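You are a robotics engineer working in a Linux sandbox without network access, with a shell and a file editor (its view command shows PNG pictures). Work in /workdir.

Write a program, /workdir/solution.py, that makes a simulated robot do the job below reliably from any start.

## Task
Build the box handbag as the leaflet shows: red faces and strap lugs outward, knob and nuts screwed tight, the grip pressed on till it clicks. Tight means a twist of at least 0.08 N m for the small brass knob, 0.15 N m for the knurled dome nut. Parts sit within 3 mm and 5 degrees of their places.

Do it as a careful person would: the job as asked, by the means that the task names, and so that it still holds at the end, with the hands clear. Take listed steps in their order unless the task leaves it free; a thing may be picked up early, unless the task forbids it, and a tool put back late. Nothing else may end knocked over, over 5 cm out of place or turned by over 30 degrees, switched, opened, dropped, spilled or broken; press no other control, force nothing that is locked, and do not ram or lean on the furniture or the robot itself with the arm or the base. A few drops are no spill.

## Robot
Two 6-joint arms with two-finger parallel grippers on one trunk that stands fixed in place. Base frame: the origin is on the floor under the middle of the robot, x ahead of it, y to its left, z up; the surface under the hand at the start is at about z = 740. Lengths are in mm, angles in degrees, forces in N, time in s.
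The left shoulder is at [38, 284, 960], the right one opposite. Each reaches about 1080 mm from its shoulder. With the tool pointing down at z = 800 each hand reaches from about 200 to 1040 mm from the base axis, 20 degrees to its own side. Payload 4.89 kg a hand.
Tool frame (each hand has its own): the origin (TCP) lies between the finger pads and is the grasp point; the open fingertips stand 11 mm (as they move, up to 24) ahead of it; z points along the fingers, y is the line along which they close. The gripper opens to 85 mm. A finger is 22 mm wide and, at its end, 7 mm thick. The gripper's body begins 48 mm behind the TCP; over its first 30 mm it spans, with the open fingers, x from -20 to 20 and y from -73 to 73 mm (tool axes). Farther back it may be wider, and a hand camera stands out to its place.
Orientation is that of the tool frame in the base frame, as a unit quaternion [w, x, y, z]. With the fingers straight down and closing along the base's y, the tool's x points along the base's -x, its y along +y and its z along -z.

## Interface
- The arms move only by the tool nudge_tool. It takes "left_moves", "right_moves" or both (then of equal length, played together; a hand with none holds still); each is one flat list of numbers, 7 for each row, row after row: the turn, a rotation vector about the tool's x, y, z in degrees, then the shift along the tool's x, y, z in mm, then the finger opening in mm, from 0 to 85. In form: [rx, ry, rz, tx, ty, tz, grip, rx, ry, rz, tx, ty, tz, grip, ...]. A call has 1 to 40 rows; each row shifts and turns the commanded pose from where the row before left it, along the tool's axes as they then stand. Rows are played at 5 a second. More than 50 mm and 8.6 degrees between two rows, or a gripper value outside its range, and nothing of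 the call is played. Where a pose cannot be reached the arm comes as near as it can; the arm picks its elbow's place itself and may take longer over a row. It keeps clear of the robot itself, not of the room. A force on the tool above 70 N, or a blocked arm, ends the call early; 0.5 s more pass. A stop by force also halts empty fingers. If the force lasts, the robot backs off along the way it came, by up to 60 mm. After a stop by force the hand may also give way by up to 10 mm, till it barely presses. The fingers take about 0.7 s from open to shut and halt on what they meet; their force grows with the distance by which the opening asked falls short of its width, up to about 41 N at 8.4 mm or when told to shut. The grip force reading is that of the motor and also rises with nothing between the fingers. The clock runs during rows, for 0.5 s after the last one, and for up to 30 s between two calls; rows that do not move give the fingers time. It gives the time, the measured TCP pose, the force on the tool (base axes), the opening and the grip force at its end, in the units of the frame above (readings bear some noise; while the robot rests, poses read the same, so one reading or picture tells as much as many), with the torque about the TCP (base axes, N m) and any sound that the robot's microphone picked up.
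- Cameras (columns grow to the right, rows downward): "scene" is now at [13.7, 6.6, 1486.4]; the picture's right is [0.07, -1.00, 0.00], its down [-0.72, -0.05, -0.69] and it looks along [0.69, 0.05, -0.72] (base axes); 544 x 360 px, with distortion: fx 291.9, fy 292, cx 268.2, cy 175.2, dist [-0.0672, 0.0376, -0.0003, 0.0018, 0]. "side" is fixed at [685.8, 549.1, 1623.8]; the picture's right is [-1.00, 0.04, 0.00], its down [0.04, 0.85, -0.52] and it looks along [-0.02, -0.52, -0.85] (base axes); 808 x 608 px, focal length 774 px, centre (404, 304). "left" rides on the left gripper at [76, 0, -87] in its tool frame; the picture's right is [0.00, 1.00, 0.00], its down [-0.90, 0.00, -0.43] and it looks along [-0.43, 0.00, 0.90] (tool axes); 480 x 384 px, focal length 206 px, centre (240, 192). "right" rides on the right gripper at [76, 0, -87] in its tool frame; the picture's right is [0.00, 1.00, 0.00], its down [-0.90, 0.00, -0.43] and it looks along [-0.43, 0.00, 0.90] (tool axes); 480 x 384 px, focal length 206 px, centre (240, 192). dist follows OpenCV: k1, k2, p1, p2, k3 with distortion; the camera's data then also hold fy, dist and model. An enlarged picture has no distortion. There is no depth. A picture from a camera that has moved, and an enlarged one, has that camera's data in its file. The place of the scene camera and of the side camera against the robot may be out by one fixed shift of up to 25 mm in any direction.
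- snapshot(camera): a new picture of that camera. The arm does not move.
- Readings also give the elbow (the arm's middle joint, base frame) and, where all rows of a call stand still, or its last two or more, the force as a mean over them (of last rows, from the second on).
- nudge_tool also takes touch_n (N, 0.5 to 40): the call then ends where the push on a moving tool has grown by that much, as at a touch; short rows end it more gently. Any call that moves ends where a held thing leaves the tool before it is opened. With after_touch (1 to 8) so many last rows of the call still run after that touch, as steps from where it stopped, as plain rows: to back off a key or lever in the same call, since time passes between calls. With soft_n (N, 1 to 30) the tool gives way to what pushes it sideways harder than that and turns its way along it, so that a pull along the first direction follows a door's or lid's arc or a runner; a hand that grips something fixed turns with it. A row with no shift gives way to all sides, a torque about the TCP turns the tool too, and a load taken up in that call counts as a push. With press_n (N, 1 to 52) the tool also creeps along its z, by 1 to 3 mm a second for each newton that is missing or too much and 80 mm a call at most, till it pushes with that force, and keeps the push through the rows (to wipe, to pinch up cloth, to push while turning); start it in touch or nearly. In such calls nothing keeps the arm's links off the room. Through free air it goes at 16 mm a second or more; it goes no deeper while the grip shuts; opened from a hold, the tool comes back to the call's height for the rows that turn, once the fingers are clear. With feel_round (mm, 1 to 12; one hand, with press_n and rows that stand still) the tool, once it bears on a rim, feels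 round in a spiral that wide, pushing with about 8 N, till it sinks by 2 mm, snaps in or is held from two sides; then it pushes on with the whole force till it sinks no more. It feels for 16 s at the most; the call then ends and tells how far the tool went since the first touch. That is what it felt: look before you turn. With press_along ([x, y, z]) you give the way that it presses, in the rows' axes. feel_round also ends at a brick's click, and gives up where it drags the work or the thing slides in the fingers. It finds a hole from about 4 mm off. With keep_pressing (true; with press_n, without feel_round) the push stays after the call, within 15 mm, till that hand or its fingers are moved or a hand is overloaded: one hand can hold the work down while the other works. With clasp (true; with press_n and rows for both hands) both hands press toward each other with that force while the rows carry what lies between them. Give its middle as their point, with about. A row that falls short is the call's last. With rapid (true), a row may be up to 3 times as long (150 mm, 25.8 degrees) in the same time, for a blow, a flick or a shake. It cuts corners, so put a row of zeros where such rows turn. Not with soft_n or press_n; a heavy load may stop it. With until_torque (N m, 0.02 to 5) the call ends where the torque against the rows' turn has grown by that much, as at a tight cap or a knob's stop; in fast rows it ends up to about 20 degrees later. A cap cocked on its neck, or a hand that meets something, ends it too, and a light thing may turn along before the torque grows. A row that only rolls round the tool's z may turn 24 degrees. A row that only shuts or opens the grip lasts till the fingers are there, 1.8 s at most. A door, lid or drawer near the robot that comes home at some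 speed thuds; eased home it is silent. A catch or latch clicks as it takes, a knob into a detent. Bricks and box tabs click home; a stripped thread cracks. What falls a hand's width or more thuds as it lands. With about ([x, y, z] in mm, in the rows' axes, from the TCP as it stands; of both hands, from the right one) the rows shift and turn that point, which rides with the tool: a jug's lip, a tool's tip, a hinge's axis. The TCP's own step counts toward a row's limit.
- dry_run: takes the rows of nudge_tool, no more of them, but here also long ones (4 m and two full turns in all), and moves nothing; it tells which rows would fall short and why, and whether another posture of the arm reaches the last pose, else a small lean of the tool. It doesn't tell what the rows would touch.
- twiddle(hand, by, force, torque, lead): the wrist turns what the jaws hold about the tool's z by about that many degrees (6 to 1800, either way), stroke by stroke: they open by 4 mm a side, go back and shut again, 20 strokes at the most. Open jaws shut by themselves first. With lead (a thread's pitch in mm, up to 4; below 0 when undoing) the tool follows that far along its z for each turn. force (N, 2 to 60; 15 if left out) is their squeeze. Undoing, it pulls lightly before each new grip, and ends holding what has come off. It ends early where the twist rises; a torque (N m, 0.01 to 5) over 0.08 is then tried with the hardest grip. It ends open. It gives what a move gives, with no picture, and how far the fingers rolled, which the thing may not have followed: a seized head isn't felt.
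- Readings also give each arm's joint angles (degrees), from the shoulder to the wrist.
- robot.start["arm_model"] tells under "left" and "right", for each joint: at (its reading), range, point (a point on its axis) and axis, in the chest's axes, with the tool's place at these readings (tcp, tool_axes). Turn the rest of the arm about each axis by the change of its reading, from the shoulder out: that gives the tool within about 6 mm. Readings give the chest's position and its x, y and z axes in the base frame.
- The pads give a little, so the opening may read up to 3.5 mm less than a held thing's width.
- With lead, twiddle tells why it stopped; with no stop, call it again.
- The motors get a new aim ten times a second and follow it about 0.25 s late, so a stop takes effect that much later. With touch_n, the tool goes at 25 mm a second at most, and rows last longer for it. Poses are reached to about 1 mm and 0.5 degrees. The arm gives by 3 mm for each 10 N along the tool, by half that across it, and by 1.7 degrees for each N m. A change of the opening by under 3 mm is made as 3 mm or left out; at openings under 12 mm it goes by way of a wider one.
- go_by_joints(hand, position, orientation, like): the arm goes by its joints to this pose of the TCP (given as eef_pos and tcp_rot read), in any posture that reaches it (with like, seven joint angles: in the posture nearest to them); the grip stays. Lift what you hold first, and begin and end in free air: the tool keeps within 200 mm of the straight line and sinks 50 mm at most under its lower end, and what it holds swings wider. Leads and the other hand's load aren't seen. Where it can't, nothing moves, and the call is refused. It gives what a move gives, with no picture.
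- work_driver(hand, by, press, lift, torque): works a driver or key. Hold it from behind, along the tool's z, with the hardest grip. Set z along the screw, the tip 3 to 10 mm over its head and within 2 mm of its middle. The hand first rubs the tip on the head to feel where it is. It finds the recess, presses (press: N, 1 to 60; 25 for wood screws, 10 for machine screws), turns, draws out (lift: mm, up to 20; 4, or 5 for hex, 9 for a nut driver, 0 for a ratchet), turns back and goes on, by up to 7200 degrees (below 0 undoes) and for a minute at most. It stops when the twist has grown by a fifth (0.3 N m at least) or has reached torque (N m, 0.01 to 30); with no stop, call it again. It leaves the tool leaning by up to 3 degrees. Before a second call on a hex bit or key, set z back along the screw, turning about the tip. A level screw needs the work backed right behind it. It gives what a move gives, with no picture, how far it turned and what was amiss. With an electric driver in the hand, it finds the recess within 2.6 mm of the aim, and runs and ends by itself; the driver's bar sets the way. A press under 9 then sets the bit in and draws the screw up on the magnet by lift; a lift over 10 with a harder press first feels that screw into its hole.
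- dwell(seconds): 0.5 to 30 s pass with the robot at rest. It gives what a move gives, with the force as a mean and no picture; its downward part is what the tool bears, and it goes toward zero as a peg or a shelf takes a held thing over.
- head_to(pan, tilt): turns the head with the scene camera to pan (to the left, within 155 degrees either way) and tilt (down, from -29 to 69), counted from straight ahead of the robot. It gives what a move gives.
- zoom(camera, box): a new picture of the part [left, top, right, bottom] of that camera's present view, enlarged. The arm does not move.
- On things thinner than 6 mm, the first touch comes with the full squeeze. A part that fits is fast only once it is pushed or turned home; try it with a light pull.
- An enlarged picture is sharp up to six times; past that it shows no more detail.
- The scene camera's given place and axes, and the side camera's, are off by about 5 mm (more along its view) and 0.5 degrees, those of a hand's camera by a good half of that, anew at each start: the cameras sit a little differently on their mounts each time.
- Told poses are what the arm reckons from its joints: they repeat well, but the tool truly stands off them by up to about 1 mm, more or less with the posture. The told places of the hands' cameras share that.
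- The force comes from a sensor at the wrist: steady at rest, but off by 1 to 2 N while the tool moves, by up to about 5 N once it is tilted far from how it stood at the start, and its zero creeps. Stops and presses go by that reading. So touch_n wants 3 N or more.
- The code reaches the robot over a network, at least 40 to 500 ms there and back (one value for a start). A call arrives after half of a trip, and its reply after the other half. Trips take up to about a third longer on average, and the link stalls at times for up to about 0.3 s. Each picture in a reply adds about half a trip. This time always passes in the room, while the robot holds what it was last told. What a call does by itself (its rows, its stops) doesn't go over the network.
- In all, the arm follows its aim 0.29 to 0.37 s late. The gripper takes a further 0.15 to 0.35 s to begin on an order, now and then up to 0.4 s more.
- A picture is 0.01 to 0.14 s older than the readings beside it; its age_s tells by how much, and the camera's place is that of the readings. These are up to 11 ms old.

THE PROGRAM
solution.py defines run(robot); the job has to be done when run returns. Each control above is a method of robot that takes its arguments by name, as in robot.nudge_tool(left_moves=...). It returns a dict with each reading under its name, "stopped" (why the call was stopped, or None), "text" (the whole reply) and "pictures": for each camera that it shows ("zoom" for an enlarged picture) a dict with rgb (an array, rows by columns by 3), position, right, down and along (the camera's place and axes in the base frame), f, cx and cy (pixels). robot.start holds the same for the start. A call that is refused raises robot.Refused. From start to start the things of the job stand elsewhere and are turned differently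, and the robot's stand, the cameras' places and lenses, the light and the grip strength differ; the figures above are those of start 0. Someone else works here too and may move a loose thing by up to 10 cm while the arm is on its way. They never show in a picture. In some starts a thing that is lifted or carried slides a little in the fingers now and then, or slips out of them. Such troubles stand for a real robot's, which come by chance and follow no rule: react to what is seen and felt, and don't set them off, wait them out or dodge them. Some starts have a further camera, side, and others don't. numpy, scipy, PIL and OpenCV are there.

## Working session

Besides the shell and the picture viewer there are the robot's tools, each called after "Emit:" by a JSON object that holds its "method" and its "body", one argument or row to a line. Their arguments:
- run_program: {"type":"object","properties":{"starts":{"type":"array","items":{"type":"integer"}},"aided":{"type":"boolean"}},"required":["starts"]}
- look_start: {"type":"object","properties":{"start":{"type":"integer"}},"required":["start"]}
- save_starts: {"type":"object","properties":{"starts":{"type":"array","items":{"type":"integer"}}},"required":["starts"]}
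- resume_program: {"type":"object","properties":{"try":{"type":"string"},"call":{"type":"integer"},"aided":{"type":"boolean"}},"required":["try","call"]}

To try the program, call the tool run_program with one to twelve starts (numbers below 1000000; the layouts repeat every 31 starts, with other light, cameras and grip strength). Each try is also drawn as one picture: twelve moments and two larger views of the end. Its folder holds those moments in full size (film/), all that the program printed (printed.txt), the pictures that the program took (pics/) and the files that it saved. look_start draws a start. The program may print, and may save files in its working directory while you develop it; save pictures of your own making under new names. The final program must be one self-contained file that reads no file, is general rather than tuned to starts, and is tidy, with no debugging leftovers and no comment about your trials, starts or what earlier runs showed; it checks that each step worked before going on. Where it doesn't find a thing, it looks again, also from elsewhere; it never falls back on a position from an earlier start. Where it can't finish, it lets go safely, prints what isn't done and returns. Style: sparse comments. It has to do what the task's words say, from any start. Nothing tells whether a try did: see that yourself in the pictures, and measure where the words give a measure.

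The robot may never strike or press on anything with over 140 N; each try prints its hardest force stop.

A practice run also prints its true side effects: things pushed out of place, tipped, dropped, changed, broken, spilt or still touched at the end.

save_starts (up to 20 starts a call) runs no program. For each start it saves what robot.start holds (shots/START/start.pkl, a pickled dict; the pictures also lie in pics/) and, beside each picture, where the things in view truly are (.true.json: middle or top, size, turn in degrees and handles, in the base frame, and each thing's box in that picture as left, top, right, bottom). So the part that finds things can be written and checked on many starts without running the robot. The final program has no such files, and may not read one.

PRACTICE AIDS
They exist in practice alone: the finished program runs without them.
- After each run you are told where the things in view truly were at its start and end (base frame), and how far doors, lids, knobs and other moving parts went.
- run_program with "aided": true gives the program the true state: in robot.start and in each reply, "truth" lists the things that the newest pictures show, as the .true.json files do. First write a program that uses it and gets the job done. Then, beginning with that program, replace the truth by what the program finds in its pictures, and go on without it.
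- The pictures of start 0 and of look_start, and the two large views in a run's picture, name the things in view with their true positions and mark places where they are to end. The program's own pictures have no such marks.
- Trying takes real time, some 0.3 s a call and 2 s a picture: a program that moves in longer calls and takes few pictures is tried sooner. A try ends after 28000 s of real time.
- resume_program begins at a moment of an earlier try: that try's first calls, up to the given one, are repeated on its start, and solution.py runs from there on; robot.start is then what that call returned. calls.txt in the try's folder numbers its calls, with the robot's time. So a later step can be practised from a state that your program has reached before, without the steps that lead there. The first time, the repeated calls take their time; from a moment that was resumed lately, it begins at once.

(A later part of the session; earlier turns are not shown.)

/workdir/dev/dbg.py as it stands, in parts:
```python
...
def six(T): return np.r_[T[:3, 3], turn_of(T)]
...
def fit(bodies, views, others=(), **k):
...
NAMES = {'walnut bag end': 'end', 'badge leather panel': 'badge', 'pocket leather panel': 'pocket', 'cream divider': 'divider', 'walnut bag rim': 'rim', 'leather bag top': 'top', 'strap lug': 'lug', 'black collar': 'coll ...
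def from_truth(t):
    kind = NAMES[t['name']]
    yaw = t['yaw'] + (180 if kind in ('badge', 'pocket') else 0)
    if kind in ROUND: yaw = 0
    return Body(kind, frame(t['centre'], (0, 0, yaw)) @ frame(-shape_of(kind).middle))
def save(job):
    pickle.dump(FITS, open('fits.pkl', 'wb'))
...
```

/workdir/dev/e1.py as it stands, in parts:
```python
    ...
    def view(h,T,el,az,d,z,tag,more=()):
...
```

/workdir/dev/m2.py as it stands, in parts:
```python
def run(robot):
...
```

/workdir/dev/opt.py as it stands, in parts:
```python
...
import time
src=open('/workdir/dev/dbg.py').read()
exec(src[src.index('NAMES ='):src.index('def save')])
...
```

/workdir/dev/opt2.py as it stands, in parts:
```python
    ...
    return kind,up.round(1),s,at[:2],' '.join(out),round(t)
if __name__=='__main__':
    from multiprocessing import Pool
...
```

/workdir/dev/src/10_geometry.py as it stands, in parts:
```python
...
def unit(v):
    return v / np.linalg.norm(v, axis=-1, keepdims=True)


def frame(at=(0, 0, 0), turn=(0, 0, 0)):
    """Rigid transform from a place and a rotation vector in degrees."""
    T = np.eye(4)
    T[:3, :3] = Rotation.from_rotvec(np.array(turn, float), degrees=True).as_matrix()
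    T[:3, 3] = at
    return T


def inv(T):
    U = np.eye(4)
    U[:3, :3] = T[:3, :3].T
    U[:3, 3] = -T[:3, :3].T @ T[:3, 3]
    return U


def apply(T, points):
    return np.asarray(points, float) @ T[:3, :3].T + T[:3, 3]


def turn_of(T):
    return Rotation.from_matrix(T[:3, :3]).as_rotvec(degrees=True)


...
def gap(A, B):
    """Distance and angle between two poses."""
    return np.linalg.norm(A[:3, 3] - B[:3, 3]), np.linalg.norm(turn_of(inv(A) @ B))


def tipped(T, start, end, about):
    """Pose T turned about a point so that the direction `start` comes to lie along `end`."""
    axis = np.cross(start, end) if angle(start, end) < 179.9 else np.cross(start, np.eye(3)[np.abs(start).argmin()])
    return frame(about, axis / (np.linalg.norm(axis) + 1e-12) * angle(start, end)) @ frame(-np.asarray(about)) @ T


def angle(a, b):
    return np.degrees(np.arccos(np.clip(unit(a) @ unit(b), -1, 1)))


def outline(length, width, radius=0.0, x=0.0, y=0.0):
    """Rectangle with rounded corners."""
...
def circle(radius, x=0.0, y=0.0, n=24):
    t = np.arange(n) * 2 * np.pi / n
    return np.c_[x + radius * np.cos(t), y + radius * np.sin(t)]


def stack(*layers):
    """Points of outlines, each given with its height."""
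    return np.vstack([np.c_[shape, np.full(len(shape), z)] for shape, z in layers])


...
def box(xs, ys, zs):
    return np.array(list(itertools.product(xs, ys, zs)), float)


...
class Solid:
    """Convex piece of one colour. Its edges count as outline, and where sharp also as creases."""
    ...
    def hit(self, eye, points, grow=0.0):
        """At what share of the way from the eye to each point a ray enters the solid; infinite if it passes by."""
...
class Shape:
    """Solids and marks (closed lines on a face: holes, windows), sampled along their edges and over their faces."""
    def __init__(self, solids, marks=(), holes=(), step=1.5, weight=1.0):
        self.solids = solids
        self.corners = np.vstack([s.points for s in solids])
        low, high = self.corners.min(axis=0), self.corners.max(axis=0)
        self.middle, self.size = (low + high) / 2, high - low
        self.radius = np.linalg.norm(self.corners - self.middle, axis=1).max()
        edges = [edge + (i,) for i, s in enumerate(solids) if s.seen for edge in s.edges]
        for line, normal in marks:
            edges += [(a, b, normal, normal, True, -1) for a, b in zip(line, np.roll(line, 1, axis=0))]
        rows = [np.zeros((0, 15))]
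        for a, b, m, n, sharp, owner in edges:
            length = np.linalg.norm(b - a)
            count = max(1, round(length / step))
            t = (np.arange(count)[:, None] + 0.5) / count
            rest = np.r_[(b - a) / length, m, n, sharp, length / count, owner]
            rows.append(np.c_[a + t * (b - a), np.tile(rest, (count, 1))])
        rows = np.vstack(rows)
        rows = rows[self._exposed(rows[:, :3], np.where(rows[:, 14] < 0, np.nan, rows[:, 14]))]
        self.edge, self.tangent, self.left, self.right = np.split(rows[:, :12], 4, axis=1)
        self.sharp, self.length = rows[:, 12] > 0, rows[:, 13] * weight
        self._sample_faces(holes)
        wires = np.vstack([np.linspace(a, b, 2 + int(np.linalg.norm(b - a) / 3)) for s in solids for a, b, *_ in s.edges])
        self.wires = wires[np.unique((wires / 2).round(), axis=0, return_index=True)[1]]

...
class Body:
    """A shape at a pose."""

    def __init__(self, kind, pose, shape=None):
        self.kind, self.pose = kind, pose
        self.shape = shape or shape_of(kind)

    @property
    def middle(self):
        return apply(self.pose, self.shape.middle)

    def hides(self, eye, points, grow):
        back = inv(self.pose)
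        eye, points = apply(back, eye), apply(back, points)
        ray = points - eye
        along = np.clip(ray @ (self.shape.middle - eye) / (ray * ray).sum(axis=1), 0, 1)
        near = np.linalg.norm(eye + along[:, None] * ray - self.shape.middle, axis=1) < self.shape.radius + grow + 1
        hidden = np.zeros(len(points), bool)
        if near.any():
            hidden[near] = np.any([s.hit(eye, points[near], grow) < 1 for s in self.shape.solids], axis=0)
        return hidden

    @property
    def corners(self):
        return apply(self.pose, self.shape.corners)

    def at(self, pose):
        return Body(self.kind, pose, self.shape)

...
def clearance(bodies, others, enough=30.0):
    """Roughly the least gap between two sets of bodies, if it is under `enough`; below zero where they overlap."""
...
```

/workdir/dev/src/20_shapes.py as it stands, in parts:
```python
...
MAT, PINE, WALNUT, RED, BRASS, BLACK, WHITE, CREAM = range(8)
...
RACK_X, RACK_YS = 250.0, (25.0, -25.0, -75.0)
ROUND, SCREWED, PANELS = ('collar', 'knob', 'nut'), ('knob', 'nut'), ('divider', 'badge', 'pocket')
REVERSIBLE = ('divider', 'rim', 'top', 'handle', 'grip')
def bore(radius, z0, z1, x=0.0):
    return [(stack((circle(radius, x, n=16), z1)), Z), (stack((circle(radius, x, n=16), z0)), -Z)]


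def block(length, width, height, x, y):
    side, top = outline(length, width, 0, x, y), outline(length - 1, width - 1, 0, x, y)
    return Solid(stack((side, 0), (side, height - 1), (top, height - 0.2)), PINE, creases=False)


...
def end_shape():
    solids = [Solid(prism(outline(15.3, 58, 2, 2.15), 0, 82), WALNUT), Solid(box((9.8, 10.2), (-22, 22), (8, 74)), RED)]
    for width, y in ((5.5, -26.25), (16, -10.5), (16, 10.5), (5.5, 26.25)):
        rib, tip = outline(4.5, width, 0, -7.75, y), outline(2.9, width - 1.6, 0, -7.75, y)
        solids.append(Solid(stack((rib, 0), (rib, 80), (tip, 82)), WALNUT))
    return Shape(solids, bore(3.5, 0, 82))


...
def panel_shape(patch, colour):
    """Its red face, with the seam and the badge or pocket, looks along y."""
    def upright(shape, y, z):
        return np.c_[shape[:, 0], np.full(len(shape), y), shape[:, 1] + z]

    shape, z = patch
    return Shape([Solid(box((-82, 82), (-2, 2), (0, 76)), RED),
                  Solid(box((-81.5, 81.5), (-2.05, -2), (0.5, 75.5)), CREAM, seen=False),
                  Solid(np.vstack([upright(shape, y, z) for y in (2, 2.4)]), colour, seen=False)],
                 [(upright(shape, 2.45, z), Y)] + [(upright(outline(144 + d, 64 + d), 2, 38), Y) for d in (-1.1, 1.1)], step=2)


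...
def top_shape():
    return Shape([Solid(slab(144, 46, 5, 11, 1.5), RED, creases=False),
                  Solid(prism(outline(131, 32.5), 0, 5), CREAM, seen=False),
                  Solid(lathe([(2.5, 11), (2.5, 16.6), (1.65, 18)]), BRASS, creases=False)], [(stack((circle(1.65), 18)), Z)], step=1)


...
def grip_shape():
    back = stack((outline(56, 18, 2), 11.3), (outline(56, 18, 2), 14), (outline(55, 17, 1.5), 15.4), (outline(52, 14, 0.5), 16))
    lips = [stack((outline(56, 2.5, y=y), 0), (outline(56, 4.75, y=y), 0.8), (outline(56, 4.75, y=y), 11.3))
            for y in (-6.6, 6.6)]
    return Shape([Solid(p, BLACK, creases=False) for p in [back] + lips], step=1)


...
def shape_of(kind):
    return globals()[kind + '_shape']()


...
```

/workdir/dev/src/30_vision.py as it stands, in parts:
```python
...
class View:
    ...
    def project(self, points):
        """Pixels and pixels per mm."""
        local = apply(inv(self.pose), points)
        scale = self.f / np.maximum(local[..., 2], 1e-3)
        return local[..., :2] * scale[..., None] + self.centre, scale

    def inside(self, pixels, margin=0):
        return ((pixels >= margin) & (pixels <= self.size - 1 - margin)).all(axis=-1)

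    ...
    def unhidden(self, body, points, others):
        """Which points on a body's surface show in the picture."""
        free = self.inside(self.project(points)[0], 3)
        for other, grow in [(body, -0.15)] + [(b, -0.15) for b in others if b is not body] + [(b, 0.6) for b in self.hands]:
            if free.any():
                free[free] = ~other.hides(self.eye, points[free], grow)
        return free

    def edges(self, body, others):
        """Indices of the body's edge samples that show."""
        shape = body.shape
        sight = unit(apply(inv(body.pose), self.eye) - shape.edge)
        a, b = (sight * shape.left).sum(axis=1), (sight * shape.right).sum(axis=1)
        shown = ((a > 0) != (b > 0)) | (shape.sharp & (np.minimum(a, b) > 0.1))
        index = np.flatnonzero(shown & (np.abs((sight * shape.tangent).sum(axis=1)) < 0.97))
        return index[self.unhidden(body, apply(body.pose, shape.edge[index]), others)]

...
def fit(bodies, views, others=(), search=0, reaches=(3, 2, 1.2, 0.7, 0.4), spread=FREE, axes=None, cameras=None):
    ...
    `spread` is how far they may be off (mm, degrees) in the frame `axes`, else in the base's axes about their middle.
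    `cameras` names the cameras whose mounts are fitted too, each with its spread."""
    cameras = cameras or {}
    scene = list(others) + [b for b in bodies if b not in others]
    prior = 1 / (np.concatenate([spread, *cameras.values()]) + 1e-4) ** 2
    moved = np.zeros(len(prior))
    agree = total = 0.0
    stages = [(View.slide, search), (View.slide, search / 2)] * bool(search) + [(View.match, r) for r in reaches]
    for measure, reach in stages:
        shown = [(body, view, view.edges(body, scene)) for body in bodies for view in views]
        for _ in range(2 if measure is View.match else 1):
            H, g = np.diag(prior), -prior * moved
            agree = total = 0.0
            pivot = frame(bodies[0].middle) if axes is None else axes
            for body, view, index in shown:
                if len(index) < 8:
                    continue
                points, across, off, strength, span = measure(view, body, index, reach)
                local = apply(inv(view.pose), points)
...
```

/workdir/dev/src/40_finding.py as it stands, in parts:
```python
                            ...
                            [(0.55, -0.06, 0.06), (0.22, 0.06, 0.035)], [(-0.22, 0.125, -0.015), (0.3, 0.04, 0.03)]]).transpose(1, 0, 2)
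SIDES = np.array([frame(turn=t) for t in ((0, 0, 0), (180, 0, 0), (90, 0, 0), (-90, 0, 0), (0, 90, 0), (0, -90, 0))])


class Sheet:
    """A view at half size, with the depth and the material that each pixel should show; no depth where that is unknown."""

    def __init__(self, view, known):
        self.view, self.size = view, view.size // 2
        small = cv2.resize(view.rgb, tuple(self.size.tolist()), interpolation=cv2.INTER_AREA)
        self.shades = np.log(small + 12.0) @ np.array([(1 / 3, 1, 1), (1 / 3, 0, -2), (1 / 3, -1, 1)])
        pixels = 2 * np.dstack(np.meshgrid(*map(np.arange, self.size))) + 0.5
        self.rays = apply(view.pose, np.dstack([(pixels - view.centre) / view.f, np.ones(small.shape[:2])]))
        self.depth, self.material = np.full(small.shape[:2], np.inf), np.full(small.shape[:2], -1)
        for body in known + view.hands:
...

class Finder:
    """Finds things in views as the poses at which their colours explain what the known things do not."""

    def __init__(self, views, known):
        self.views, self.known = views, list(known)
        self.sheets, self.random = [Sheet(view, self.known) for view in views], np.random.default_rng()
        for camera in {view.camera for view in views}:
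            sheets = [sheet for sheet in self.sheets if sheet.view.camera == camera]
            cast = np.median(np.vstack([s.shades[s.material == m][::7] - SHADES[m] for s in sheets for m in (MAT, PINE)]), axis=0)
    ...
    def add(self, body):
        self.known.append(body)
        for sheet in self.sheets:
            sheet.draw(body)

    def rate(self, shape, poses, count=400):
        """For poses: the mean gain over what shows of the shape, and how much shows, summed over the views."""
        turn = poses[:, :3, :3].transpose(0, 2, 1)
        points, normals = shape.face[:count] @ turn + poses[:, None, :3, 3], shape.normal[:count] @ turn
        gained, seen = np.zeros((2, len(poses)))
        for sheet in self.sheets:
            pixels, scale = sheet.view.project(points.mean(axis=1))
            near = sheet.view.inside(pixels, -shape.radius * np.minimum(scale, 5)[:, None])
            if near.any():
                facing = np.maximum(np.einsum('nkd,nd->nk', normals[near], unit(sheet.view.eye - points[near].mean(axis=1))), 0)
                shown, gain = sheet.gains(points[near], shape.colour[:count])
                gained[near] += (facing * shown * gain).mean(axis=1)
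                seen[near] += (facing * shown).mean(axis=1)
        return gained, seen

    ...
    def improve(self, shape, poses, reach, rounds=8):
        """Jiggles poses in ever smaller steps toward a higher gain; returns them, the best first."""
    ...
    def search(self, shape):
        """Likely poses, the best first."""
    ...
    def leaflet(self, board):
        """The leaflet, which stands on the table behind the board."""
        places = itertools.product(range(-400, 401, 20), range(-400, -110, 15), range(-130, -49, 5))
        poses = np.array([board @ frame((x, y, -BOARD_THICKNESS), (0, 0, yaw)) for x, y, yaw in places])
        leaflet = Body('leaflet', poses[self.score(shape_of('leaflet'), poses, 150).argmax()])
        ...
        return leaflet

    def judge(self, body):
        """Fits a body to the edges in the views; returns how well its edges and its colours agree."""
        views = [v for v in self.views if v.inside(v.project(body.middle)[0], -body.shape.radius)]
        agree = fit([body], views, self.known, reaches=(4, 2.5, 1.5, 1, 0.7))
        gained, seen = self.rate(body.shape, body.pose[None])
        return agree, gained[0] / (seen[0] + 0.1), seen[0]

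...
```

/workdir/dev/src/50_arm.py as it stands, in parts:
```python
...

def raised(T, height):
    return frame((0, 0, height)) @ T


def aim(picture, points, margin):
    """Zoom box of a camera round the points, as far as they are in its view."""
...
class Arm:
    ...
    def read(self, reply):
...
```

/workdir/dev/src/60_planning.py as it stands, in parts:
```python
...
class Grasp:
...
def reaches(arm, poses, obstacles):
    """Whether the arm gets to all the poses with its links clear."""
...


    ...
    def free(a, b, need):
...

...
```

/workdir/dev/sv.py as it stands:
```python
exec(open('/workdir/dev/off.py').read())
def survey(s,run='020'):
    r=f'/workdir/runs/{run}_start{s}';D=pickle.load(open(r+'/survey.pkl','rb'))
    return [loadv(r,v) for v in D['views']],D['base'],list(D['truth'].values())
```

View /workdir/pics/m.png

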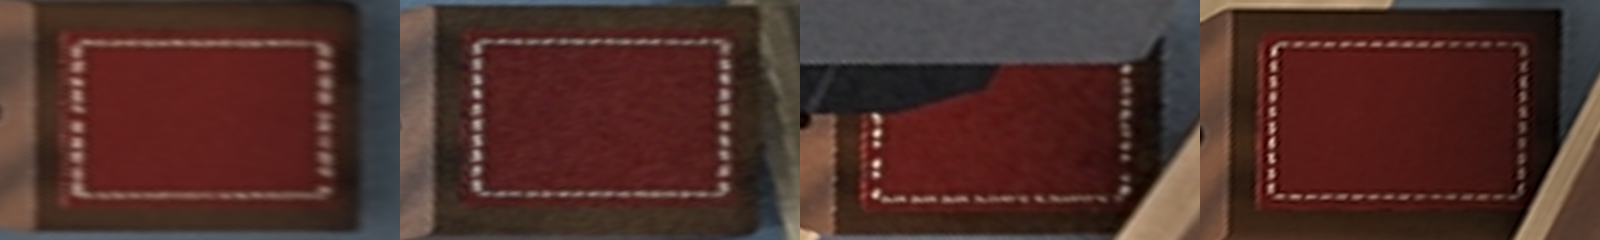

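```bash
cd /workdir; export OMP_NUM_THREADS=1 OPENBLAS_NUM_THREADS=1; python3 - <<'E'
p='dev/src/20_shapes.py';s=open(p).read()
s=s.replace('''def block(length''','''def seam(length, width, face):
    """Both edges of a rectangle of stitches, in the xy plane of the frame `face`."""
    return [(apply(face, stack((outline(length + d, width + d), 0))), face[:3, 2]) for d in (-1.1, 1.1)]


def block(length''')
s=s.replace("Solid(box((9.8, 10.2), (-22, 22), (8, 74)), RED)]","Solid(box((9.8, 10.2), (-22, 22), (6.4, 75.6)), RED)]")
s=s.replace("return Shape(solids, bore(3.5, 0, 82))","return Shape(solids, bore(3.5, 0, 82) + seam(62, 38, frame((10.2, 0, 41), (0, 90, 0))))")
s=s.replace("[(upright(shape, 2.45, z), Y)] + [(upright(outline(144 + d, 64 + d), 2, 38), Y) for d in (-1.1, 1.1)], step=2)","[(upright(shape, 2.45, z), Y)] + seam(144, 64, frame((0, 2, 38), (-90, 0, 0))), step=2)")
s=s.replace("BRASS, creases=False)], [(stack((circle(1.65), 18)), Z)], step=1)","BRASS, creases=False)],\n                 [(stack((circle(1.65), 18)), Z)] + seam(137, 38.2, frame((0, 0, 11))), step=1)")
open(p,'w').write(s)

p='dev/src/40_finding.py';s=open(p).read()
a=s.index("class Finder:")
s=s[:a]+'''def hover(part, others):
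    """How high a part is over what lies under it."""
    points, eye = apply(part.pose, np.vstack([part.shape.corners, part.shape.face])), part.middle + 1e5 * Z
    least = 99.0
    for body in others:
        if np.linalg.norm(body.middle - part.middle) < body.shape.radius + part.shape.radius + 20:
            back = inv(body.pose)
            for solid in body.shape.solids:
                heights = (solid.hit(apply(back, eye), apply(back, points), -0.5) - 1) * (eye[2] - points[:, 2]) - 0.5
                least = min(least, heights[heights > -6 - 9 * (body.kind == 'table')].min(initial=least))
    return least


def squared(part):
    """The pose of a round part, rolled about its axis so that its x is level; upright, its x lies along the base's y."""
    axis = part.pose[:3, 2]
    x = unit(np.cross(axis, Z) if abs(axis[2]) < 0.87 else Y - axis * axis[1])
    pose = part.pose.copy()
    pose[:3, :3] = np.array([x, np.cross(axis, x), axis]).T
    return pose if part.kind in ROUND else part.pose


def settle(part, views, others, search=0, reaches=(3, 2, 1.2, 0.7, 0.4)):
    """Fits a part to pictures, flat on what bears it if that agrees; returns how likely it lies so."""
    agree = fit([part], views, others, search, reaches)
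    axes = np.vstack([squared(part)[:3, :3].T, -squared(part)[:3, :3].T])
    up = axes[axes[:, 2].argmax()]
    flat = part.at(tipped(part.pose, up, Z, part.middle))
    if angle(up, Z) < 25 and abs(height := hover(flat, others)) < 8:
        flat.pose = raised(flat.pose, -height)
        racked = part.kind in PANELS and abs(flat.pose[2, 2]) > 0.9
        axes = frame(flat.middle * (1, 1, 0) + (0, 0, flat.corners[:, 2].min()), turn_of(flat.pose) * racked)
        score = fit([flat], views, others, 0, reaches[1:], spread=(3, 3, 0, 3 * racked, 0, 3), axes=axes)
        if score > agree - 0.12 - 0.1 * racked:
            part.pose = flat.pose
            return score + 0.06 + 0.04 * (flat.pose[2, 2] > 0.9)
    return agree - 0.02 * np.clip(abs(hover(part, others)) - 1, 0, 10)


def look_alikes(part, kinds):
    """Bodies of these kinds in the place of a part, each way up and round."""
    middle = part.pose @ frame(part.shape.middle)
    turns = [(0, 0, 0), (180, 0, 0)] + [(0, 180, 0), (0, 0, 180)] * (part.kind not in ROUND + REVERSIBLE)
    turns += [(90, 0, 0), (-90, 0, 0)] * (part.kind in ROUND + ('grip',)) + [(0, 90, 0), (0, -90, 0)] * (part.kind in ROUND)
    return [Body(kind, middle @ frame(turn=turn) @ frame(-shape_of(kind).middle)) for kind in kinds for turn in turns]


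'''+s[a:s.index("    def judge(self")]+'''    def judge(self, part, neighbours=()):
        """Settles a part; returns how well its edges and its colours then agree with the views."""
        views = [v for v in self.views if v.inside(v.project(part.middle)[0], -part.shape.radius)]
        agree = settle(part, views, self.known + list(neighbours), reaches=(4, 2.5, 1.5, 1, 0.7))
        gained, seen = self.rate(part.shape, part.pose[None], behind=neighbours)
        return agree + 0.5 * gained[0] / (seen[0] + 0.1)

    def find(self, kinds):
        """The likeliest part of the first kind, or of the others, which look like it."""
        shape, places = shape_of(kinds[0]), []
        for pose in self.search(shape):
            if all(gap(pose @ frame(shape.middle), T @ frame(shape.middle))[0] > shape.radius / 2 for T in places):
                places.append(pose)
        parts = [Body(kinds[0], pose) for pose in places[:4]]
        if not parts:
            return 0, None
        part = max(parts, key=self.judge)
        parts = look_alikes(part, kinds)
        parts += [b.at(self.improve(b.shape, b.pose[None], 3 + shape.radius / 12)[0]) for b in parts]
        return max(((self.judge(b), b) for b in parts), key=lambda option: option[0])

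    def racked(self, kinds, board):
        """The panels of these kinds that stand in the rack."""
        slots = [board @ frame((RACK_X, y, 0)) for y in RACK_YS]
        best = [(0, Body('pocket', slot)) for slot in slots]
        for _ in range(2):
            options = []
            for k, slot in enumerate(slots):
                neighbours = [b for i, (_, b) in enumerate(best) if b and i != k]
                panels = [[Body(kind, slot @ frame(turn=(0, 0, yaw))) for yaw in (0, 180)] for kind in kinds]
                options.append([max(((self.judge(b, neighbours), b) for b in pair), key=lambda o: o[0]) for pair in panels])
                options[-1] += [(FOUND, None)] * 3
            best = max(([row[i] for row, i in zip(options, order)] for order in itertools.permutations(range(len(kinds) + 3), 3)),
                       key=lambda choice: sum(score for score, _ in choice))
        return [b for _, b in best if b]
'''
s=s.replace("def rate(self, shape, poses, count=400):","def rate(self, shape, poses, count=400, behind=()):")
s=s.replace("""shape.colour[:count])
""","""shape.colour[:count])
                for body in behind:
                    shown &= ~body.hides(sheet.view.eye, points[near].reshape(-1, 3), 1).reshape(shown.shape)
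""")
s=s.replace("\n\nclass Sheet:","FOUND = 0.8\n\n\nclass Sheet:",1).replace("(0, -90, 0))])\nFOUND","(0, -90, 0))])\nFOUND")
open(p,'w').write(s)
s=open('dev/src/50_arm.py').read()
r='''def raised(T, height):
    return frame((0, 0, height)) @ T


'''
s=s.replace(r,'');open('dev/src/50_arm.py','w').write(s)
s=open('dev/src/10_geometry.py').read();s=s.replace("def turn_of(T):",r+"def turn_of(T):");open('dev/src/10_geometry.py','w').write(s)
E
grep -n "FOUND" dev/src/40_finding.py
cat > dev/det.py <<'E'
exec(open('/workdir/dev/sv.py').read())
import time
exec('NAMES'+open('/workdir/dev/dbg.py').read().split('\nNAMES')[1].split('def save')[0])
ORDER='badge divider pocket rim top end end handle grip lug lug nut nut knob collar collar'.split()
def report(b,sc,T,t0):
    tt=min((t for t in T if t['name'] in NAMES),key=lambda t:np.linalg.norm(b.middle-t['centre']))
    e=b.middle-tt['centre'];tl=angle(b.pose[:3,2],Z);dt=abs(tl-tt['tilt'])
    if b.kind in('collar','rim','lug','divider'): dt=min(dt,abs(180-tl-tt['tilt']))
    dy=(np.degrees(np.arctan2(b.pose[1,0],b.pose[0,0]))-tt['yaw']-180*(b.kind in('badge','pocket')));m=180 if b.kind in REVERSIBLE else 360;dy=(dy+m/2)%m-m/2
    if b.kind in ROUND or tt['tilt']>30: dy=0
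    bad=NAMES[tt['name']]!=b.kind or np.abs(e).max()>2.5 or dt>6 or abs(dy)>4
    if bad: print(f'\n   BAD {b.kind} {sc:.2f} is',NAMES[tt['name']],e.round(),'tilt',round(tl),tt['tilt'],'dyaw',round(dy))
    else: print(f'{b.kind} {sc:.2f}',end='; ')
if __name__=='__main__':
  for s in map(int,sys.argv[1:]):
    V,B,T=survey(s);V=V[:-1];t0=time.time()
    known=[Body(k,B) for k in ('table','board','base')]
    F=Finder(V,known);L=F.leaflet(B);F.add(L);print('==',s,round(time.time()-t0,1),six(inv(B)@L.pose)[[0,1,5]])
    missing=list(ORDER)
    for b in F.racked(PANELS,B): report(b,0,T,t0);F.add(b);missing.remove(b.kind)
    print(round(time.time()-t0),end='s ')
    while missing:
        kind=missing[0]
        kinds=[kind]+[k for g in (PANELS,SCREWED) if kind in g for k in g if k!=kind and k in missing]
        sc,b=F.find(kinds);report(b,sc,T,t0)
        F.add(b);missing.remove(b.kind)
    print(round(time.time()-t0),'s; none left:',{k:round(float(F.find([k])[0]),2) for k in ('badge','top','end','grip','lug','knob','collar')},flush=True)
E
timeout 560 python3 dev/det.py 18 4 > /tmp/a.txt & timeout 560 python3 dev/det.py 13 16 > /tmp/b.txt; wait; cat /tmp/a.txt /tmp/b.txt
```

```text
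29:FOUND = 0.8
248:                options[-1] += [(FOUND, None)] * 3
== 18 12.3 [ 103.2  -199.16  -90.13]

   BAD badge 0.00 is badge [ 1. -1.  6.] tilt 1 2 dyaw 0
divider 0.00; pocket 0.00; 42s rim 1.32; 
   BAD top 1.06 is top [ 4. -2. -0.] tilt 0 0 dyaw 0
end 1.06; end 1.05; handle 1.09; 
   BAD grip 1.20 is grip [2. 0. 1.] tilt 90 0 dyaw 0
lug 1.32; lug 1.30; nut 1.16; nut 1.05; knob 1.07; collar 1.15; collar 1.15; 165 s; none left: {'badge': -0.18, 'top': 0.07, 'end': 0.82, 'grip': 0.66, 'lug': 0.74, 'knob': 0.76, 'collar': 0.31}
== 4 12.3 [  22.95 -202.16  -87.7 ]

   BAD badge 0.00 is badge [ 0. -0.  4.] tilt 1 2 dyaw 0
divider 0.00; pocket 0.00; 42s rim 1.36; top 1.07; end 1.24; 
   BAD end 0.64 is end [6. 3. 2.] tilt 90 87 dyaw 0
handle 1.17; grip 1.22; lug 1.34; lug 1.34; nut 1.25; nut 1.22; knob 1.17; collar 1.19; collar 1.15; 181 s; none left: {'badge': 0.49, 'top': 0.49, 'end': 0.49, 'grip': 0.45, 'lug': 0.65, 'knob': 0.0, 'collar': 0.9}
== 13 12.8 [ -37.24 -219.61  -83.07]

   BAD badge 0.00 is badge [ 0. -1.  4.] tilt 1 2 dyaw 0
divider 0.00; pocket 0.00; 38s rim 1.34; top 1.08; end 1.11; end 1.13; handle 1.21; grip 1.26; lug 1.36; lug 1.36; nut 1.20; 
   BAD nut 1.15 is nut [-5. -1.  5.] tilt 52 121 dyaw 0
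knob 1.16; collar 1.18; collar 1.22; 157 s; none left: {'badge': 0.01, 'top': 0.54, 'end': 0.08, 'grip': 0.84, 'lug': 0.66, 'knob': 0.0, 'collar': 0.91}
== 16 13.6 [  77.27 -225.47  -97.82]

   BAD badge 0.00 is badge [ 1. -0.  4.] tilt 1 2 dyaw 0
divider 0.00; 
   BAD pocket 0.00 is pocket [-1. -0.  6.] tilt 1 2 dyaw 0
46s rim 1.25; top 1.04; end 1.19; end 1.04; handle 1.14; grip 1.25; lug 1.38; lug 1.34; nut 1.26; nut 1.20; knob 1.04; collar 1.25; collar 1.21; 186 s; none left: {'badge': 0.06, 'top': 0.31, 'end': 0.9, 'grip': 0.2, 'lug': 0.82, 'knob': 0.0, 'collar': 0.29}
```

```bash
cd /workdir; export OMP_NUM_THREADS=1 OPENBLAS_NUM_THREADS=1; sed -n 18,300p dev/src/40_finding.py
```

```text
        found.append((score / (border > 0).sum(), plane @ frame(grid[j + 37, i + 80] - (2.5, 2.5, 0))))
    score, pose = max(found, key=lambda option: option[0])
    return [pose @ frame(turn=(0, 0, flip)) @ frame((0, -45, 0)) for flip in (0, 180)] if score > 0.05 else []


# Brightness, warmth and pinkness of the materials (log scale): their means, then their spreads.
SHADES, SPREADS = np.array([[(-0.25, -0.28, 0.02), (0.25, 0.035, 0.025)], [(0.12, 0.28, -0.02), (0.25, 0.04, 0.03)],
                            [(-0.5, 0.33, 0.15), (0.42, 0.13, 0.04)], [(-0.45, 0.72, 0.72), (0.42, 0.16, 0.18)],
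                            [(-0.05, 0.65, -0.31), (0.45, 0.16, 0.07)], [(-0.7, -0.07, 0.09), (0.42, 0.06, 0.04)],
                            [(0.55, -0.06, 0.06), (0.22, 0.06, 0.035)], [(-0.22, 0.125, -0.015), (0.3, 0.04, 0.03)]]).transpose(1, 0, 2)
SIDES = np.array([frame(turn=t) for t in ((0, 0, 0), (180, 0, 0), (90, 0, 0), (-90, 0, 0), (0, 90, 0), (0, -90, 0))])
FOUND = 0.8


class Sheet:
    """A view at half size, with the depth and the material that each pixel should show; no depth where that is unknown."""

    def __init__(self, view, known):
        self.view, self.size = view, view.size // 2
        small = cv2.resize(view.rgb, tuple(self.size.tolist()), interpolation=cv2.INTER_AREA)
        self.shades = np.log(small + 12.0) @ np.array([(1 / 3, 1, 1), (1 / 3, 0, -2), (1 / 3, -1, 1)])
        pixels = 2 * np.dstack(np.meshgrid(*map(np.arange, self.size))) + 0.5
        self.rays = apply(view.pose, np.dstack([(pixels - view.centre) / view.f, np.ones(small.shape[:2])]))
        self.depth, self.material = np.full(small.shape[:2], np.inf), np.full(small.shape[:2], -1)
        for body in known + view.hands:
            self.draw(body)
        self.depth[self.material < 0] = 0

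    def draw(self, body):
        back, blind = inv(body.pose), body in self.view.hands or body.kind == 'leaflet'
        for solid in body.shape.solids:
            pixels, scale = self.view.project(apply(body.pose, solid.points))
            behind = scale > self.view.f
            if behind.all():
                continue
            bounds = (pixels.min(axis=0) / 2 - 6, pixels.max(axis=0) / 2 + 6)
            low, high = ((0, 0), self.size) if behind.any() else np.clip(bounds, 0, self.size).astype(int)
            window = np.s_[low[1]:high[1], low[0]:high[0]]
            depth = solid.hit(apply(back, self.view.eye), apply(back, self.rays[window]), 3.0 if blind else 0.3)
            nearer = depth < self.depth[window]
            self.depth[window][nearer] = 0 if blind else depth[nearer]
            self.material[window][nearer] = -1 if blind else solid.colour

    def gains(self, points, colours):
        """Which points show, and how much (-1 to 1) their pixels speak for these materials and against the expected ones."""
        pixels, scale = self.view.project(points)
        i, j = np.moveaxis(np.clip(pixels / 2, 0, self.size - 1).astype(int), -1, 0)
        shown = self.view.inside(pixels) & (self.view.f / scale < self.depth[j, i] + 3)
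        chance = self.chance[j, i, colours]
        usual = self.chance[j, i, self.material[j, i]] + 0.3 * (self.chance[j, i, MAT] + self.chance[j, i, PINE])
        return shown, (chance - usual) / (chance + usual + 1)


def hover(part, others):
    """How high a part is over what lies under it."""
    points, eye = apply(part.pose, np.vstack([part.shape.corners, part.shape.face])), part.middle + 1e5 * Z
    least = 99.0
    for body in others:
        if np.linalg.norm(body.middle - part.middle) < body.shape.radius + part.shape.radius + 20:
            back = inv(body.pose)
            for solid in body.shape.solids:
                heights = (solid.hit(apply(back, eye), apply(back, points), -0.5) - 1) * (eye[2] - points[:, 2]) - 0.5
                least = min(least, heights[heights > -6 - 9 * (body.kind == 'table')].min(initial=least))
    return least


def squared(part):
    """The pose of a round part, rolled about its axis so that its x is level; upright, its x lies along the base's y."""
    axis = part.pose[:3, 2]
    x = unit(np.cross(axis, Z) if abs(axis[2]) < 0.87 else Y - axis * axis[1])
    pose = part.pose.copy()
    pose[:3, :3] = np.array([x, np.cross(axis, x), axis]).T
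    return pose if part.kind in ROUND else part.pose


def settle(part, views, others, search=0, reaches=(3, 2, 1.2, 0.7, 0.4)):
    """Fits a part to pictures, flat on what bears it if that agrees; returns how likely it lies so."""
    agree = fit([part], views, others, search, reaches)
    axes = np.vstack([squared(part)[:3, :3].T, -squared(part)[:3, :3].T])
    up = axes[axes[:, 2].argmax()]
    flat = part.at(tipped(part.pose, up, Z, part.middle))
    if angle(up, Z) < 25 and abs(height := hover(flat, others)) < 8:
        flat.pose = raised(flat.pose, -height)
        racked = part.kind in PANELS and abs(flat.pose[2, 2]) > 0.9
        axes = frame(flat.middle * (1, 1, 0) + (0, 0, flat.corners[:, 2].min()), turn_of(flat.pose) * racked)
        score = fit([flat], views, others, 0, reaches[1:], spread=(3, 3, 0, 3 * racked, 0, 3), axes=axes)
        if score > agree - 0.12 - 0.1 * racked:
            part.pose = flat.pose
            return score + 0.06 + 0.04 * (flat.pose[2, 2] > 0.9)
    return agree - 0.02 * np.clip(abs(hover(part, others)) - 1, 0, 10)


def look_alikes(part, kinds):
    """Bodies of these kinds in the place of a part, each way up and round."""
    middle = part.pose @ frame(part.shape.middle)
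    turns = [(0, 0, 0), (180, 0, 0)] + [(0, 180, 0), (0, 0, 180)] * (part.kind not in ROUND + REVERSIBLE)
    turns += [(90, 0, 0), (-90, 0, 0)] * (part.kind in ROUND + ('grip',)) + [(0, 90, 0), (0, -90, 0)] * (part.kind in ROUND)
    return [Body(kind, middle @ frame(turn=turn) @ frame(-shape_of(kind).middle)) for kind in kinds for turn in turns]


class Finder:
    """Finds things in views as the poses at which their colours explain what the known things do not."""

    def __init__(self, views, known):
        self.views, self.known = views, list(known)
        self.sheets, self.random = [Sheet(view, self.known) for view in views], np.random.default_rng()
        for camera in {view.camera for view in views}:
            sheets = [sheet for sheet in self.sheets if sheet.view.camera == camera]
            cast = np.median(np.vstack([s.shades[s.material == m][::7] - SHADES[m] for s in sheets for m in (MAT, PINE)]), axis=0)
            for sheet in sheets:
                off = (((sheet.shades - cast)[..., None, :] - SHADES) / SPREADS) ** 2
                sheet.chance = np.exp(-0.5 * off.sum(axis=-1)) * 0.05 / SPREADS.prod(axis=1)

    def add(self, body):
        self.known.append(body)
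        for sheet in self.sheets:
            sheet.draw(body)

    def rate(self, shape, poses, count=400, behind=()):
        """For poses: the mean gain over what shows of the shape, and how much shows, summed over the views."""
        turn = poses[:, :3, :3].transpose(0, 2, 1)
        points, normals = shape.face[:count] @ turn + poses[:, None, :3, 3], shape.normal[:count] @ turn
        gained, seen = np.zeros((2, len(poses)))
        for sheet in self.sheets:
            pixels, scale = sheet.view.project(points.mean(axis=1))
            near = sheet.view.inside(pixels, -shape.radius * np.minimum(scale, 5)[:, None])
            if near.any():
                facing = np.maximum(np.einsum('nkd,nd->nk', normals[near], unit(sheet.view.eye - points[near].mean(axis=1))), 0)
                shown, gain = sheet.gains(points[near], shape.colour[:count])
                for body in behind:
                    shown &= ~body.hides(sheet.view.eye, points[near].reshape(-1, 3), 1).reshape(shown.shape)
                gained[near] += (facing * shown * gain).mean(axis=1)
                seen[near] += (facing * shown).mean(axis=1)
        return gained, seen

    def guesses(self, shape, count):
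        """Random poses that bring a point of the shape onto a pixel of its colour that nothing explains."""
        eyes, rays, colours = [], [], []
        for sheet, colour in itertools.product(self.sheets, np.unique(shape.colour)):
            usual = np.take_along_axis(sheet.chance, sheet.material[..., None], axis=2)[..., 0]
            odd = (sheet.chance[..., colour] > 2 + 2 * usual) & (sheet.depth > 0)
            found = sheet.rays[cv2.erode(odd.astype(np.uint8), np.ones((2, 2))) > 0] - sheet.view.eye
            rays.append(found)
            eyes.append(np.broadcast_to(sheet.view.eye, found.shape))
            colours.append(np.full(len(found), colour))
        eyes, rays, colours = map(np.concatenate, (eyes, rays, colours))
        if not len(rays):
            return np.zeros((0, 4, 4))
        sample = self.random.integers(len(shape.face), size=count)
        pick = self.random.integers(len(rays), size=count)
        for colour in np.unique(colours):
            alike = shape.colour[sample] == colour
            pick[alike] = self.random.choice(np.flatnonzero(colours == colour), alike.sum())
        poses = SIDES[self.random.choice(6, count, p=[0.5] + [0.1] * 5)]
        poses[:, :3, :3] = Rotation.from_rotvec(self.random.uniform(0, 7, (count, 1)) * Z).as_matrix() @ poses[:, :3, :3]
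        ground = TABLE_Z + self.random.choice([0, 0, 9, 9, 9, 17, 21, 115], count)
        anchor = np.einsum('nij,nj->ni', poses[:, :3, :3], shape.face[sample])
        height = ground + anchor[:, 2] - (poses[:, 2, :3] @ shape.corners.T).min(axis=1)
        poses[:, :3, 3] = eyes[pick] + rays[pick] * ((height - eyes[pick, 2]) / rays[pick, 2])[:, None] - anchor
        return poses

    def improve(self, shape, poses, reach, rounds=8):
        """Jiggles poses in ever smaller steps toward a higher gain; returns them, the best first."""
        for k in np.linspace(1, 0.12, rounds) ** 1.5:
            steps = self.random.normal(size=(len(poses), 40, 6)) * (1, 1, 0.4, 0.6, 0.6, 1) * k * reach
            steps *= self.random.random(steps.shape) < 0.5
            steps[:, 0] = 0
            trials = np.repeat(poses[:, None], 40, axis=1).reshape(-1, 4, 4)
            middle, steps = trials[:, :3, :3] @ shape.middle + trials[:, :3, 3], steps.reshape(-1, 6)
            trials[:, :3, :3] = Rotation.from_rotvec(steps[:, 3:] * 1.5 / shape.radius).as_matrix() @ trials[:, :3, :3]
            trials[:, :3, 3] = middle + steps[:, :3] - trials[:, :3, :3] @ shape.middle
            score = self.score(shape, trials, int(60 / np.sqrt(k))).reshape(-1, 40)
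            poses = trials.reshape(-1, 40, 4, 4)[np.arange(len(poses)), score.argmax(axis=1)]
        return poses[np.argsort(-self.score(shape, poses, 400))]

    def score(self, shape, poses, count):
        gained, seen = self.rate(shape, poses, count)
        return gained / np.sqrt(seen + 1)

    def search(self, shape):
        """Likely poses, the best first."""
        poses = self.guesses(shape, 5000)
        if not len(poses):
            return poses
        poses, kept = poses[np.argsort(-self.score(shape, poses, 50))], []
        middles = poses[:, :3, :3] @ shape.middle + poses[:, :3, 3]
        for i in range(len(poses)):
            if len(kept) < 20 and (np.linalg.norm(middles[kept] - middles[i], axis=1) < shape.radius).sum() < 5:
                kept.append(i)
        return self.improve(shape, poses[kept], 3 + shape.radius / 8)

    def leaflet(self, board):
        """The leaflet, which stands on the table behind the board."""
        places = itertools.product(range(-400, 401, 20), range(-400, -110, 15), range(-130, -49, 5))
        poses = np.array([board @ frame((x, y, -BOARD_THICKNESS), (0, 0, yaw)) for x, y, yaw in places])
        leaflet = Body('leaflet', poses[self.score(shape_of('leaflet'), poses, 150).argmax()])
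        fit([leaflet], self.views, self.known, search=20, reaches=(10, 6, 4, 2), spread=(20, 20, 0, 0, 0, 5))
        return leaflet

    def judge(self, part, neighbours=()):
        """Settles a part; returns how well its edges and its colours then agree with the views."""
        views = [v for v in self.views if v.inside(v.project(part.middle)[0], -part.shape.radius)]
        agree = settle(part, views, self.known + list(neighbours), reaches=(4, 2.5, 1.5, 1, 0.7))
        gained, seen = self.rate(part.shape, part.pose[None], behind=neighbours)
        return agree + 0.5 * gained[0] / (seen[0] + 0.1)

    def find(self, kinds):
        """The likeliest part of the first kind, or of the others, which look like it."""
        shape, places = shape_of(kinds[0]), []
        for pose in self.search(shape):
            if all(gap(pose @ frame(shape.middle), T @ frame(shape.middle))[0] > shape.radius / 2 for T in places):
                places.append(pose)
        parts = [Body(kinds[0], pose) for pose in places[:4]]
        if not parts:
            return 0, None
        part = max(parts, key=self.judge)
        parts = look_alikes(part, kinds)
        parts += [b.at(self.improve(b.shape, b.pose[None], 3 + shape.radius / 12)[0]) for b in parts]
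        return max(((self.judge(b), b) for b in parts), key=lambda option: option[0])

    def racked(self, kinds, board):
        """The panels of these kinds that stand in the rack."""
        slots = [board @ frame((RACK_X, y, 0)) for y in RACK_YS]
        best = [(0, Body('pocket', slot)) for slot in slots]
        for _ in range(2):
            options = []
            for k, slot in enumerate(slots):
                neighbours = [b for i, (_, b) in enumerate(best) if b and i != k]
                panels = [[Body(kind, slot @ frame(turn=(0, 0, yaw))) for yaw in (0, 180)] for kind in kinds]
                options.append([max(((self.judge(b, neighbours), b) for b in pair), key=lambda o: o[0]) for pair in panels])
                options[-1] += [(FOUND, None)] * 3
            best = max(([row[i] for row, i in zip(options, order)] for order in itertools.permutations(range(len(kinds) + 3), 3)),
                       key=lambda choice: sum(score for score, _ in choice))
        return [b for _, b in best if b]
```

```bash
cd /workdir; export OMP_NUM_THREADS=1 OPENBLAS_NUM_THREADS=1; python3 - <<'E'
p='dev/src/40_finding.py';s=open(p).read()
s=s.replace('''    points, eye = apply(part.pose, np.vstack([part.shape.corners, part.shape.face])), part.middle + 1e5 * Z
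    least = 99.0
''','''    underside = part.shape.face[part.shape.normal @ part.pose[2, :3] < -0.5]
    points, eye, least = apply(part.pose, np.vstack([part.shape.corners, underside])), part.middle + 1e5 * Z, 99.0
''')
s=s.replace("agree = settle(part, views, self.known + list(neighbours), reaches=(4, 2.5, 1.5, 1, 0.7))","agree = settle(part, views, self.known + list(neighbours), 6 * (part.shape.radius > 40), (3, 1.8, 1.1, 0.7))")
open(p,'w').write(s)
p='dev/src/20_shapes.py';s=open(p).read()
s=s.replace("for p in [back] + lips], step=1)","for p in [back] + lips], [(stack((outline(51, 1), 16)), Z)], step=1)")
open(p,'w').write(s)
E
cat > /tmp/p.py <<'E'
exec(open('/workdir/dev/det.py').read().split("if __name__")[0])
import cProfile,pstats
V,B,T=survey(13);V=V[:-1]
known=[Body(k,B) for k in ('table','board','base')]+[from_truth(t) for t in T if t['name'] in NAMES and t['name'][:5] not in('knurl','leath')]
F=Finder(V,known)
cProfile.run("F.find(['nut']);F.find(['top'])",'/tmp/prof')
pstats.Stats('/tmp/prof').sort_stats('cumtime').print_stats(18)
E
python3 /tmp/p.py | tail -26 | cut -c1-150
```

```text
         3059774 function calls (3055119 primitive calls) in 23.478 seconds

   Ordered by: cumulative time
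   List reduced from 259 to 18 due to restriction <18>

   ncalls  tottime  percall  cumtime  percall filename:lineno(function)
        1    0.000    0.000   23.478   23.478 {built-in method builtins.exec}
        1    0.000    0.000   23.478   23.478 <string>:1(<module>)
        2    0.000    0.000   23.478   11.739 /workdir/dev/src/40_finding.py:224(find)
 5359/704    0.003    0.000   17.628    0.025 {built-in method builtins.max}
       24    0.002    0.000   17.627    0.734 /workdir/dev/src/40_finding.py:217(judge)
       24    0.002    0.000   17.498    0.729 /workdir/dev/src/40_finding.py:93(settle)
       41    0.223    0.005   17.319    0.422 /workdir/dev/src/30_vision.py:108(fit)
     1532    0.351    0.000   11.827    0.008 /workdir/dev/src/30_vision.py:44(edges)
       18    0.000    0.000   11.313    0.628 /workdir/dev/src/40_finding.py:236(<genexpr>)
     1532    0.469    0.000   10.955    0.007 /workdir/dev/src/30_vision.py:36(unhidden)
    31128    1.644    0.000   10.152    0.000 /workdir/dev/src/10_geometry.py:199(hides)
    58408    3.887    0.000    6.395    0.000 /workdir/dev/src/10_geometry.py:130(hit)
   351810    6.286    0.000    6.286    0.000 {method 'reduce' of 'numpy.ufunc' objects}
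      116    0.505    0.004    5.672    0.049 /workdir/dev/src/40_finding.py:136(rate)
       92    0.004    0.000    5.570    0.061 /workdir/dev/src/40_finding.py:193(score)
        2    0.007    0.003    4.859    2.430 /workdir/dev/src/40_finding.py:197(search)
       10    0.019    0.002    4.320    0.432 /workdir/dev/src/40_finding.py:179(improve)
     1225    1.114    0.001    2.896    0.002 /workdir/dev/src/40_finding.py:61(gains)
```

```bash
cd /workdir; export OMP_NUM_THREADS=1 OPENBLAS_NUM_THREADS=1; python3 - <<'E'
p='dev/src/10_geometry.py';s=open(p).read()
a=s.index("    def hides(self, eye, points, grow):\n        back");b=s.index("    @property\n    def corners")
s=s[:a]+'''    def hides(self, eye, points, grow):
        back = inv(self.pose)
        eye, points = apply(back, eye), apply(back, points)
        hidden, ray = np.zeros(len(points), bool), points - eye
        low, high = self.shape.bounds - eye + np.array([-1, 1])[:, None, None] * max(grow, 0)
        a, b = low[..., None] / (ray.T + 1e-9), high[..., None] / (ray.T + 1e-9)
        near = np.maximum(np.minimum(a, b).max(axis=1), 0) < np.minimum(np.maximum(a, b).min(axis=1), 1)
        for k in np.flatnonzero(near.any(axis=1)):
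            hidden[near[k]] |= self.shape.solids[k].hit(eye, points[near[k]], grow) < 1
        return hidden

'''+s[b:]
s=s.replace('''        self.radius = np.linalg.norm(self.corners - self.middle, axis=1).max()
''','''        self.radius = np.linalg.norm(self.corners - self.middle, axis=1).max()
        self.bounds = np.array([[s.points.min(axis=0) for s in solids], [s.points.max(axis=0) for s in solids]])
''')
open(p,'w').write(s)
p='dev/src/30_vision.py';s=open(p).read()
a=s.index("        free = self.inside(self.project(points)[0], 3)");b=s.index("    def edges(self")
s=s[:a]+'''        free, ray = self.inside(self.project(points)[0], 3), body.middle - self.eye
        others = [body] + [b for b in others if b is not body] + self.hands
        middles = np.array([b.middle for b in others]) - self.eye
        aside = np.linalg.norm(middles - np.clip(middles @ ray / (ray @ ray), 0, 1)[:, None] * ray, axis=1)
        for other, distance in zip(others, aside):
            if distance < body.shape.radius + other.shape.radius and free.any():
                free[free] = ~other.hides(self.eye, points[free], 0.6 if other in self.hands else -0.15)
        return free

'''+s[b:]
s=s.replace('''    for measure, reach in stages:
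        shown = [(body, view, view.edges(body, scene)) for body in bodies for view in views]
''','''    looked = np.inf
    for measure, reach in stages:
        if np.abs(moved - looked).max() > 0.7:
            shown, looked = [(body, view, view.edges(body, scene)) for body in bodies for view in views], moved.copy()
''')
open(p,'w').write(s)
E
python3 /tmp/p.py | tail -26 | cut -c1-150|head -16
python3 - <<'E'
p='/workdir/dev/det.py';s=open(p).read()
s=s.replace("""    print(round(time.time()-t0),'s; none left:',{k:round(float(F.find([k])[0]),2) for k in ('badge','top','end','grip','lug','knob','collar')},flush=True)""","""    print(round(time.time()-t0),'s')
    for k in ('end','grip','lug','knob','collar'):
        sc,b=F.find([k])
        if sc>0.6: g,se=F.rate(b.shape,b.pose[None]);print('   ghost',k,round(sc,2),g,se,apply(inv(B),b.middle).round(),round(clearance([b],F.known),1),round(hover(b,F.known),1),flush=True)""")
open(p,'w').write(s)
E
timeout 500 python3 dev/det.py 18 4 > /tmp/a.txt & timeout 500 python3 dev/det.py 13 16 > /tmp/b.txt; wait; cat /tmp/a.txt /tmp/b.txt
```

```text
         1419580 function calls (1409287 primitive calls) in 15.114 seconds

   Ordered by: cumulative time
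   List reduced from 259 to 18 due to restriction <18>

   ncalls  tottime  percall  cumtime  percall filename:lineno(function)
        1    0.000    0.000   15.114   15.114 {built-in method builtins.exec}
        1    0.000    0.000   15.114   15.114 <string>:1(<module>)
        2    0.000    0.000   15.114    7.557 /workdir/dev/src/40_finding.py:224(find)
10997/704    0.005    0.000    7.923    0.011 {built-in method builtins.max}
       24    0.002    0.000    7.922    0.330 /workdir/dev/src/40_finding.py:217(judge)
       24    0.002    0.000    7.794    0.325 /workdir/dev/src/40_finding.py:93(settle)
       45    0.191    0.004    7.637    0.170 /workdir/dev/src/30_vision.py:111(fit)
      116    0.605    0.005    6.960    0.060 /workdir/dev/src/40_finding.py:136(rate)
       92    0.006    0.000    6.863    0.075 /workdir/dev/src/40_finding.py:193(score)
        2    0.008    0.004    6.152    3.076 /workdir/dev/src/40_finding.py:197(search)
== 18 11.4 [ 103.21 -199.16  -90.14]

   BAD badge 0.00 is badge [ 3.  0. -0.] tilt 1 2 dyaw 0
divider 0.00; pocket 0.00; 30s rim 1.32; top 0.99; end 1.05; end 1.06; handle 1.09; 
   BAD grip 1.17 is grip [2. 0. 1.] tilt 90 0 dyaw 0
lug 1.32; lug 1.30; nut 1.16; nut 1.05; knob 1.07; collar 1.15; collar 1.14; 97 s
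   ghost end 0.83 [-0.01] [0.73] [-29. -67.  41.] -0.0 0.0
   ghost grip 0.67 [0.1] [0.18] [-266.  332.  106.] 30.0 99.0
   ghost lug 0.68 [-0.02] [0.73] [-307.  196.   11.] 0.0 0.0
   ghost knob 0.81 [-0.01] [0.92] [  94. -156.    2.] -4.0 -1.7
== 4 13.3 [  22.91 -202.15  -87.71]
badge 0.00; divider 0.00; pocket 0.00; 35s rim 1.37; top 1.06; end 1.24; 
   BAD end 0.85 is end [ 3.  1. -1.] tilt 93 87 dyaw 0
handle 1.16; grip 1.21; lug 1.34; lug 1.33; nut 1.26; nut 1.22; knob 1.18; collar 1.15; collar 1.20; 129 s
   ghost lug 0.8 [0.06] [0.57] [-324.  198.    2.] -4.0 -5.1
== 13 11.0 [ -37.24 -219.62  -83.08]
badge 0.00; divider 0.00; pocket 0.00; 30s rim 1.35; top 1.07; end 1.13; end 1.11; handle 1.21; grip 1.25; lug 1.36; lug 1.36; nut 1.20; 
   BAD nut 1.15 is nut [-0. -1.  0.] tilt 131 121 dyaw 0
knob 1.16; collar 1.24; collar 1.18; 104 s
   ghost grip 0.92 [0.04] [0.12] [240.  88.   0.] -4.2 -5.4
   ghost lug 0.69 [0.09] [0.66] [-330.  198.    4.] -3.4 -6.0
   ghost collar 0.91 [0.13] [0.32] [243. 108.   9.] -5.0 -0.0
== 16 13.1 [  77.27 -225.46  -97.82]
badge 0.00; divider 0.00; pocket 0.00; 36s rim 1.26; 
   BAD top 1.06 is top [ 3. -1.  0.] tilt 0 0 dyaw 0
end 1.19; end 1.04; handle 1.14; grip 1.21; lug 1.38; lug 1.34; nut 1.27; nut 1.20; knob 1.03; collar 1.25; collar 1.22; 131 s
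   ghost end 0.9 [-0.] [0.52] [262. 163.  41.] -0.0 0.0
   ghost lug 0.83 [0.09] [0.52] [-300.  199.    2.] -4.0 -5.1
```

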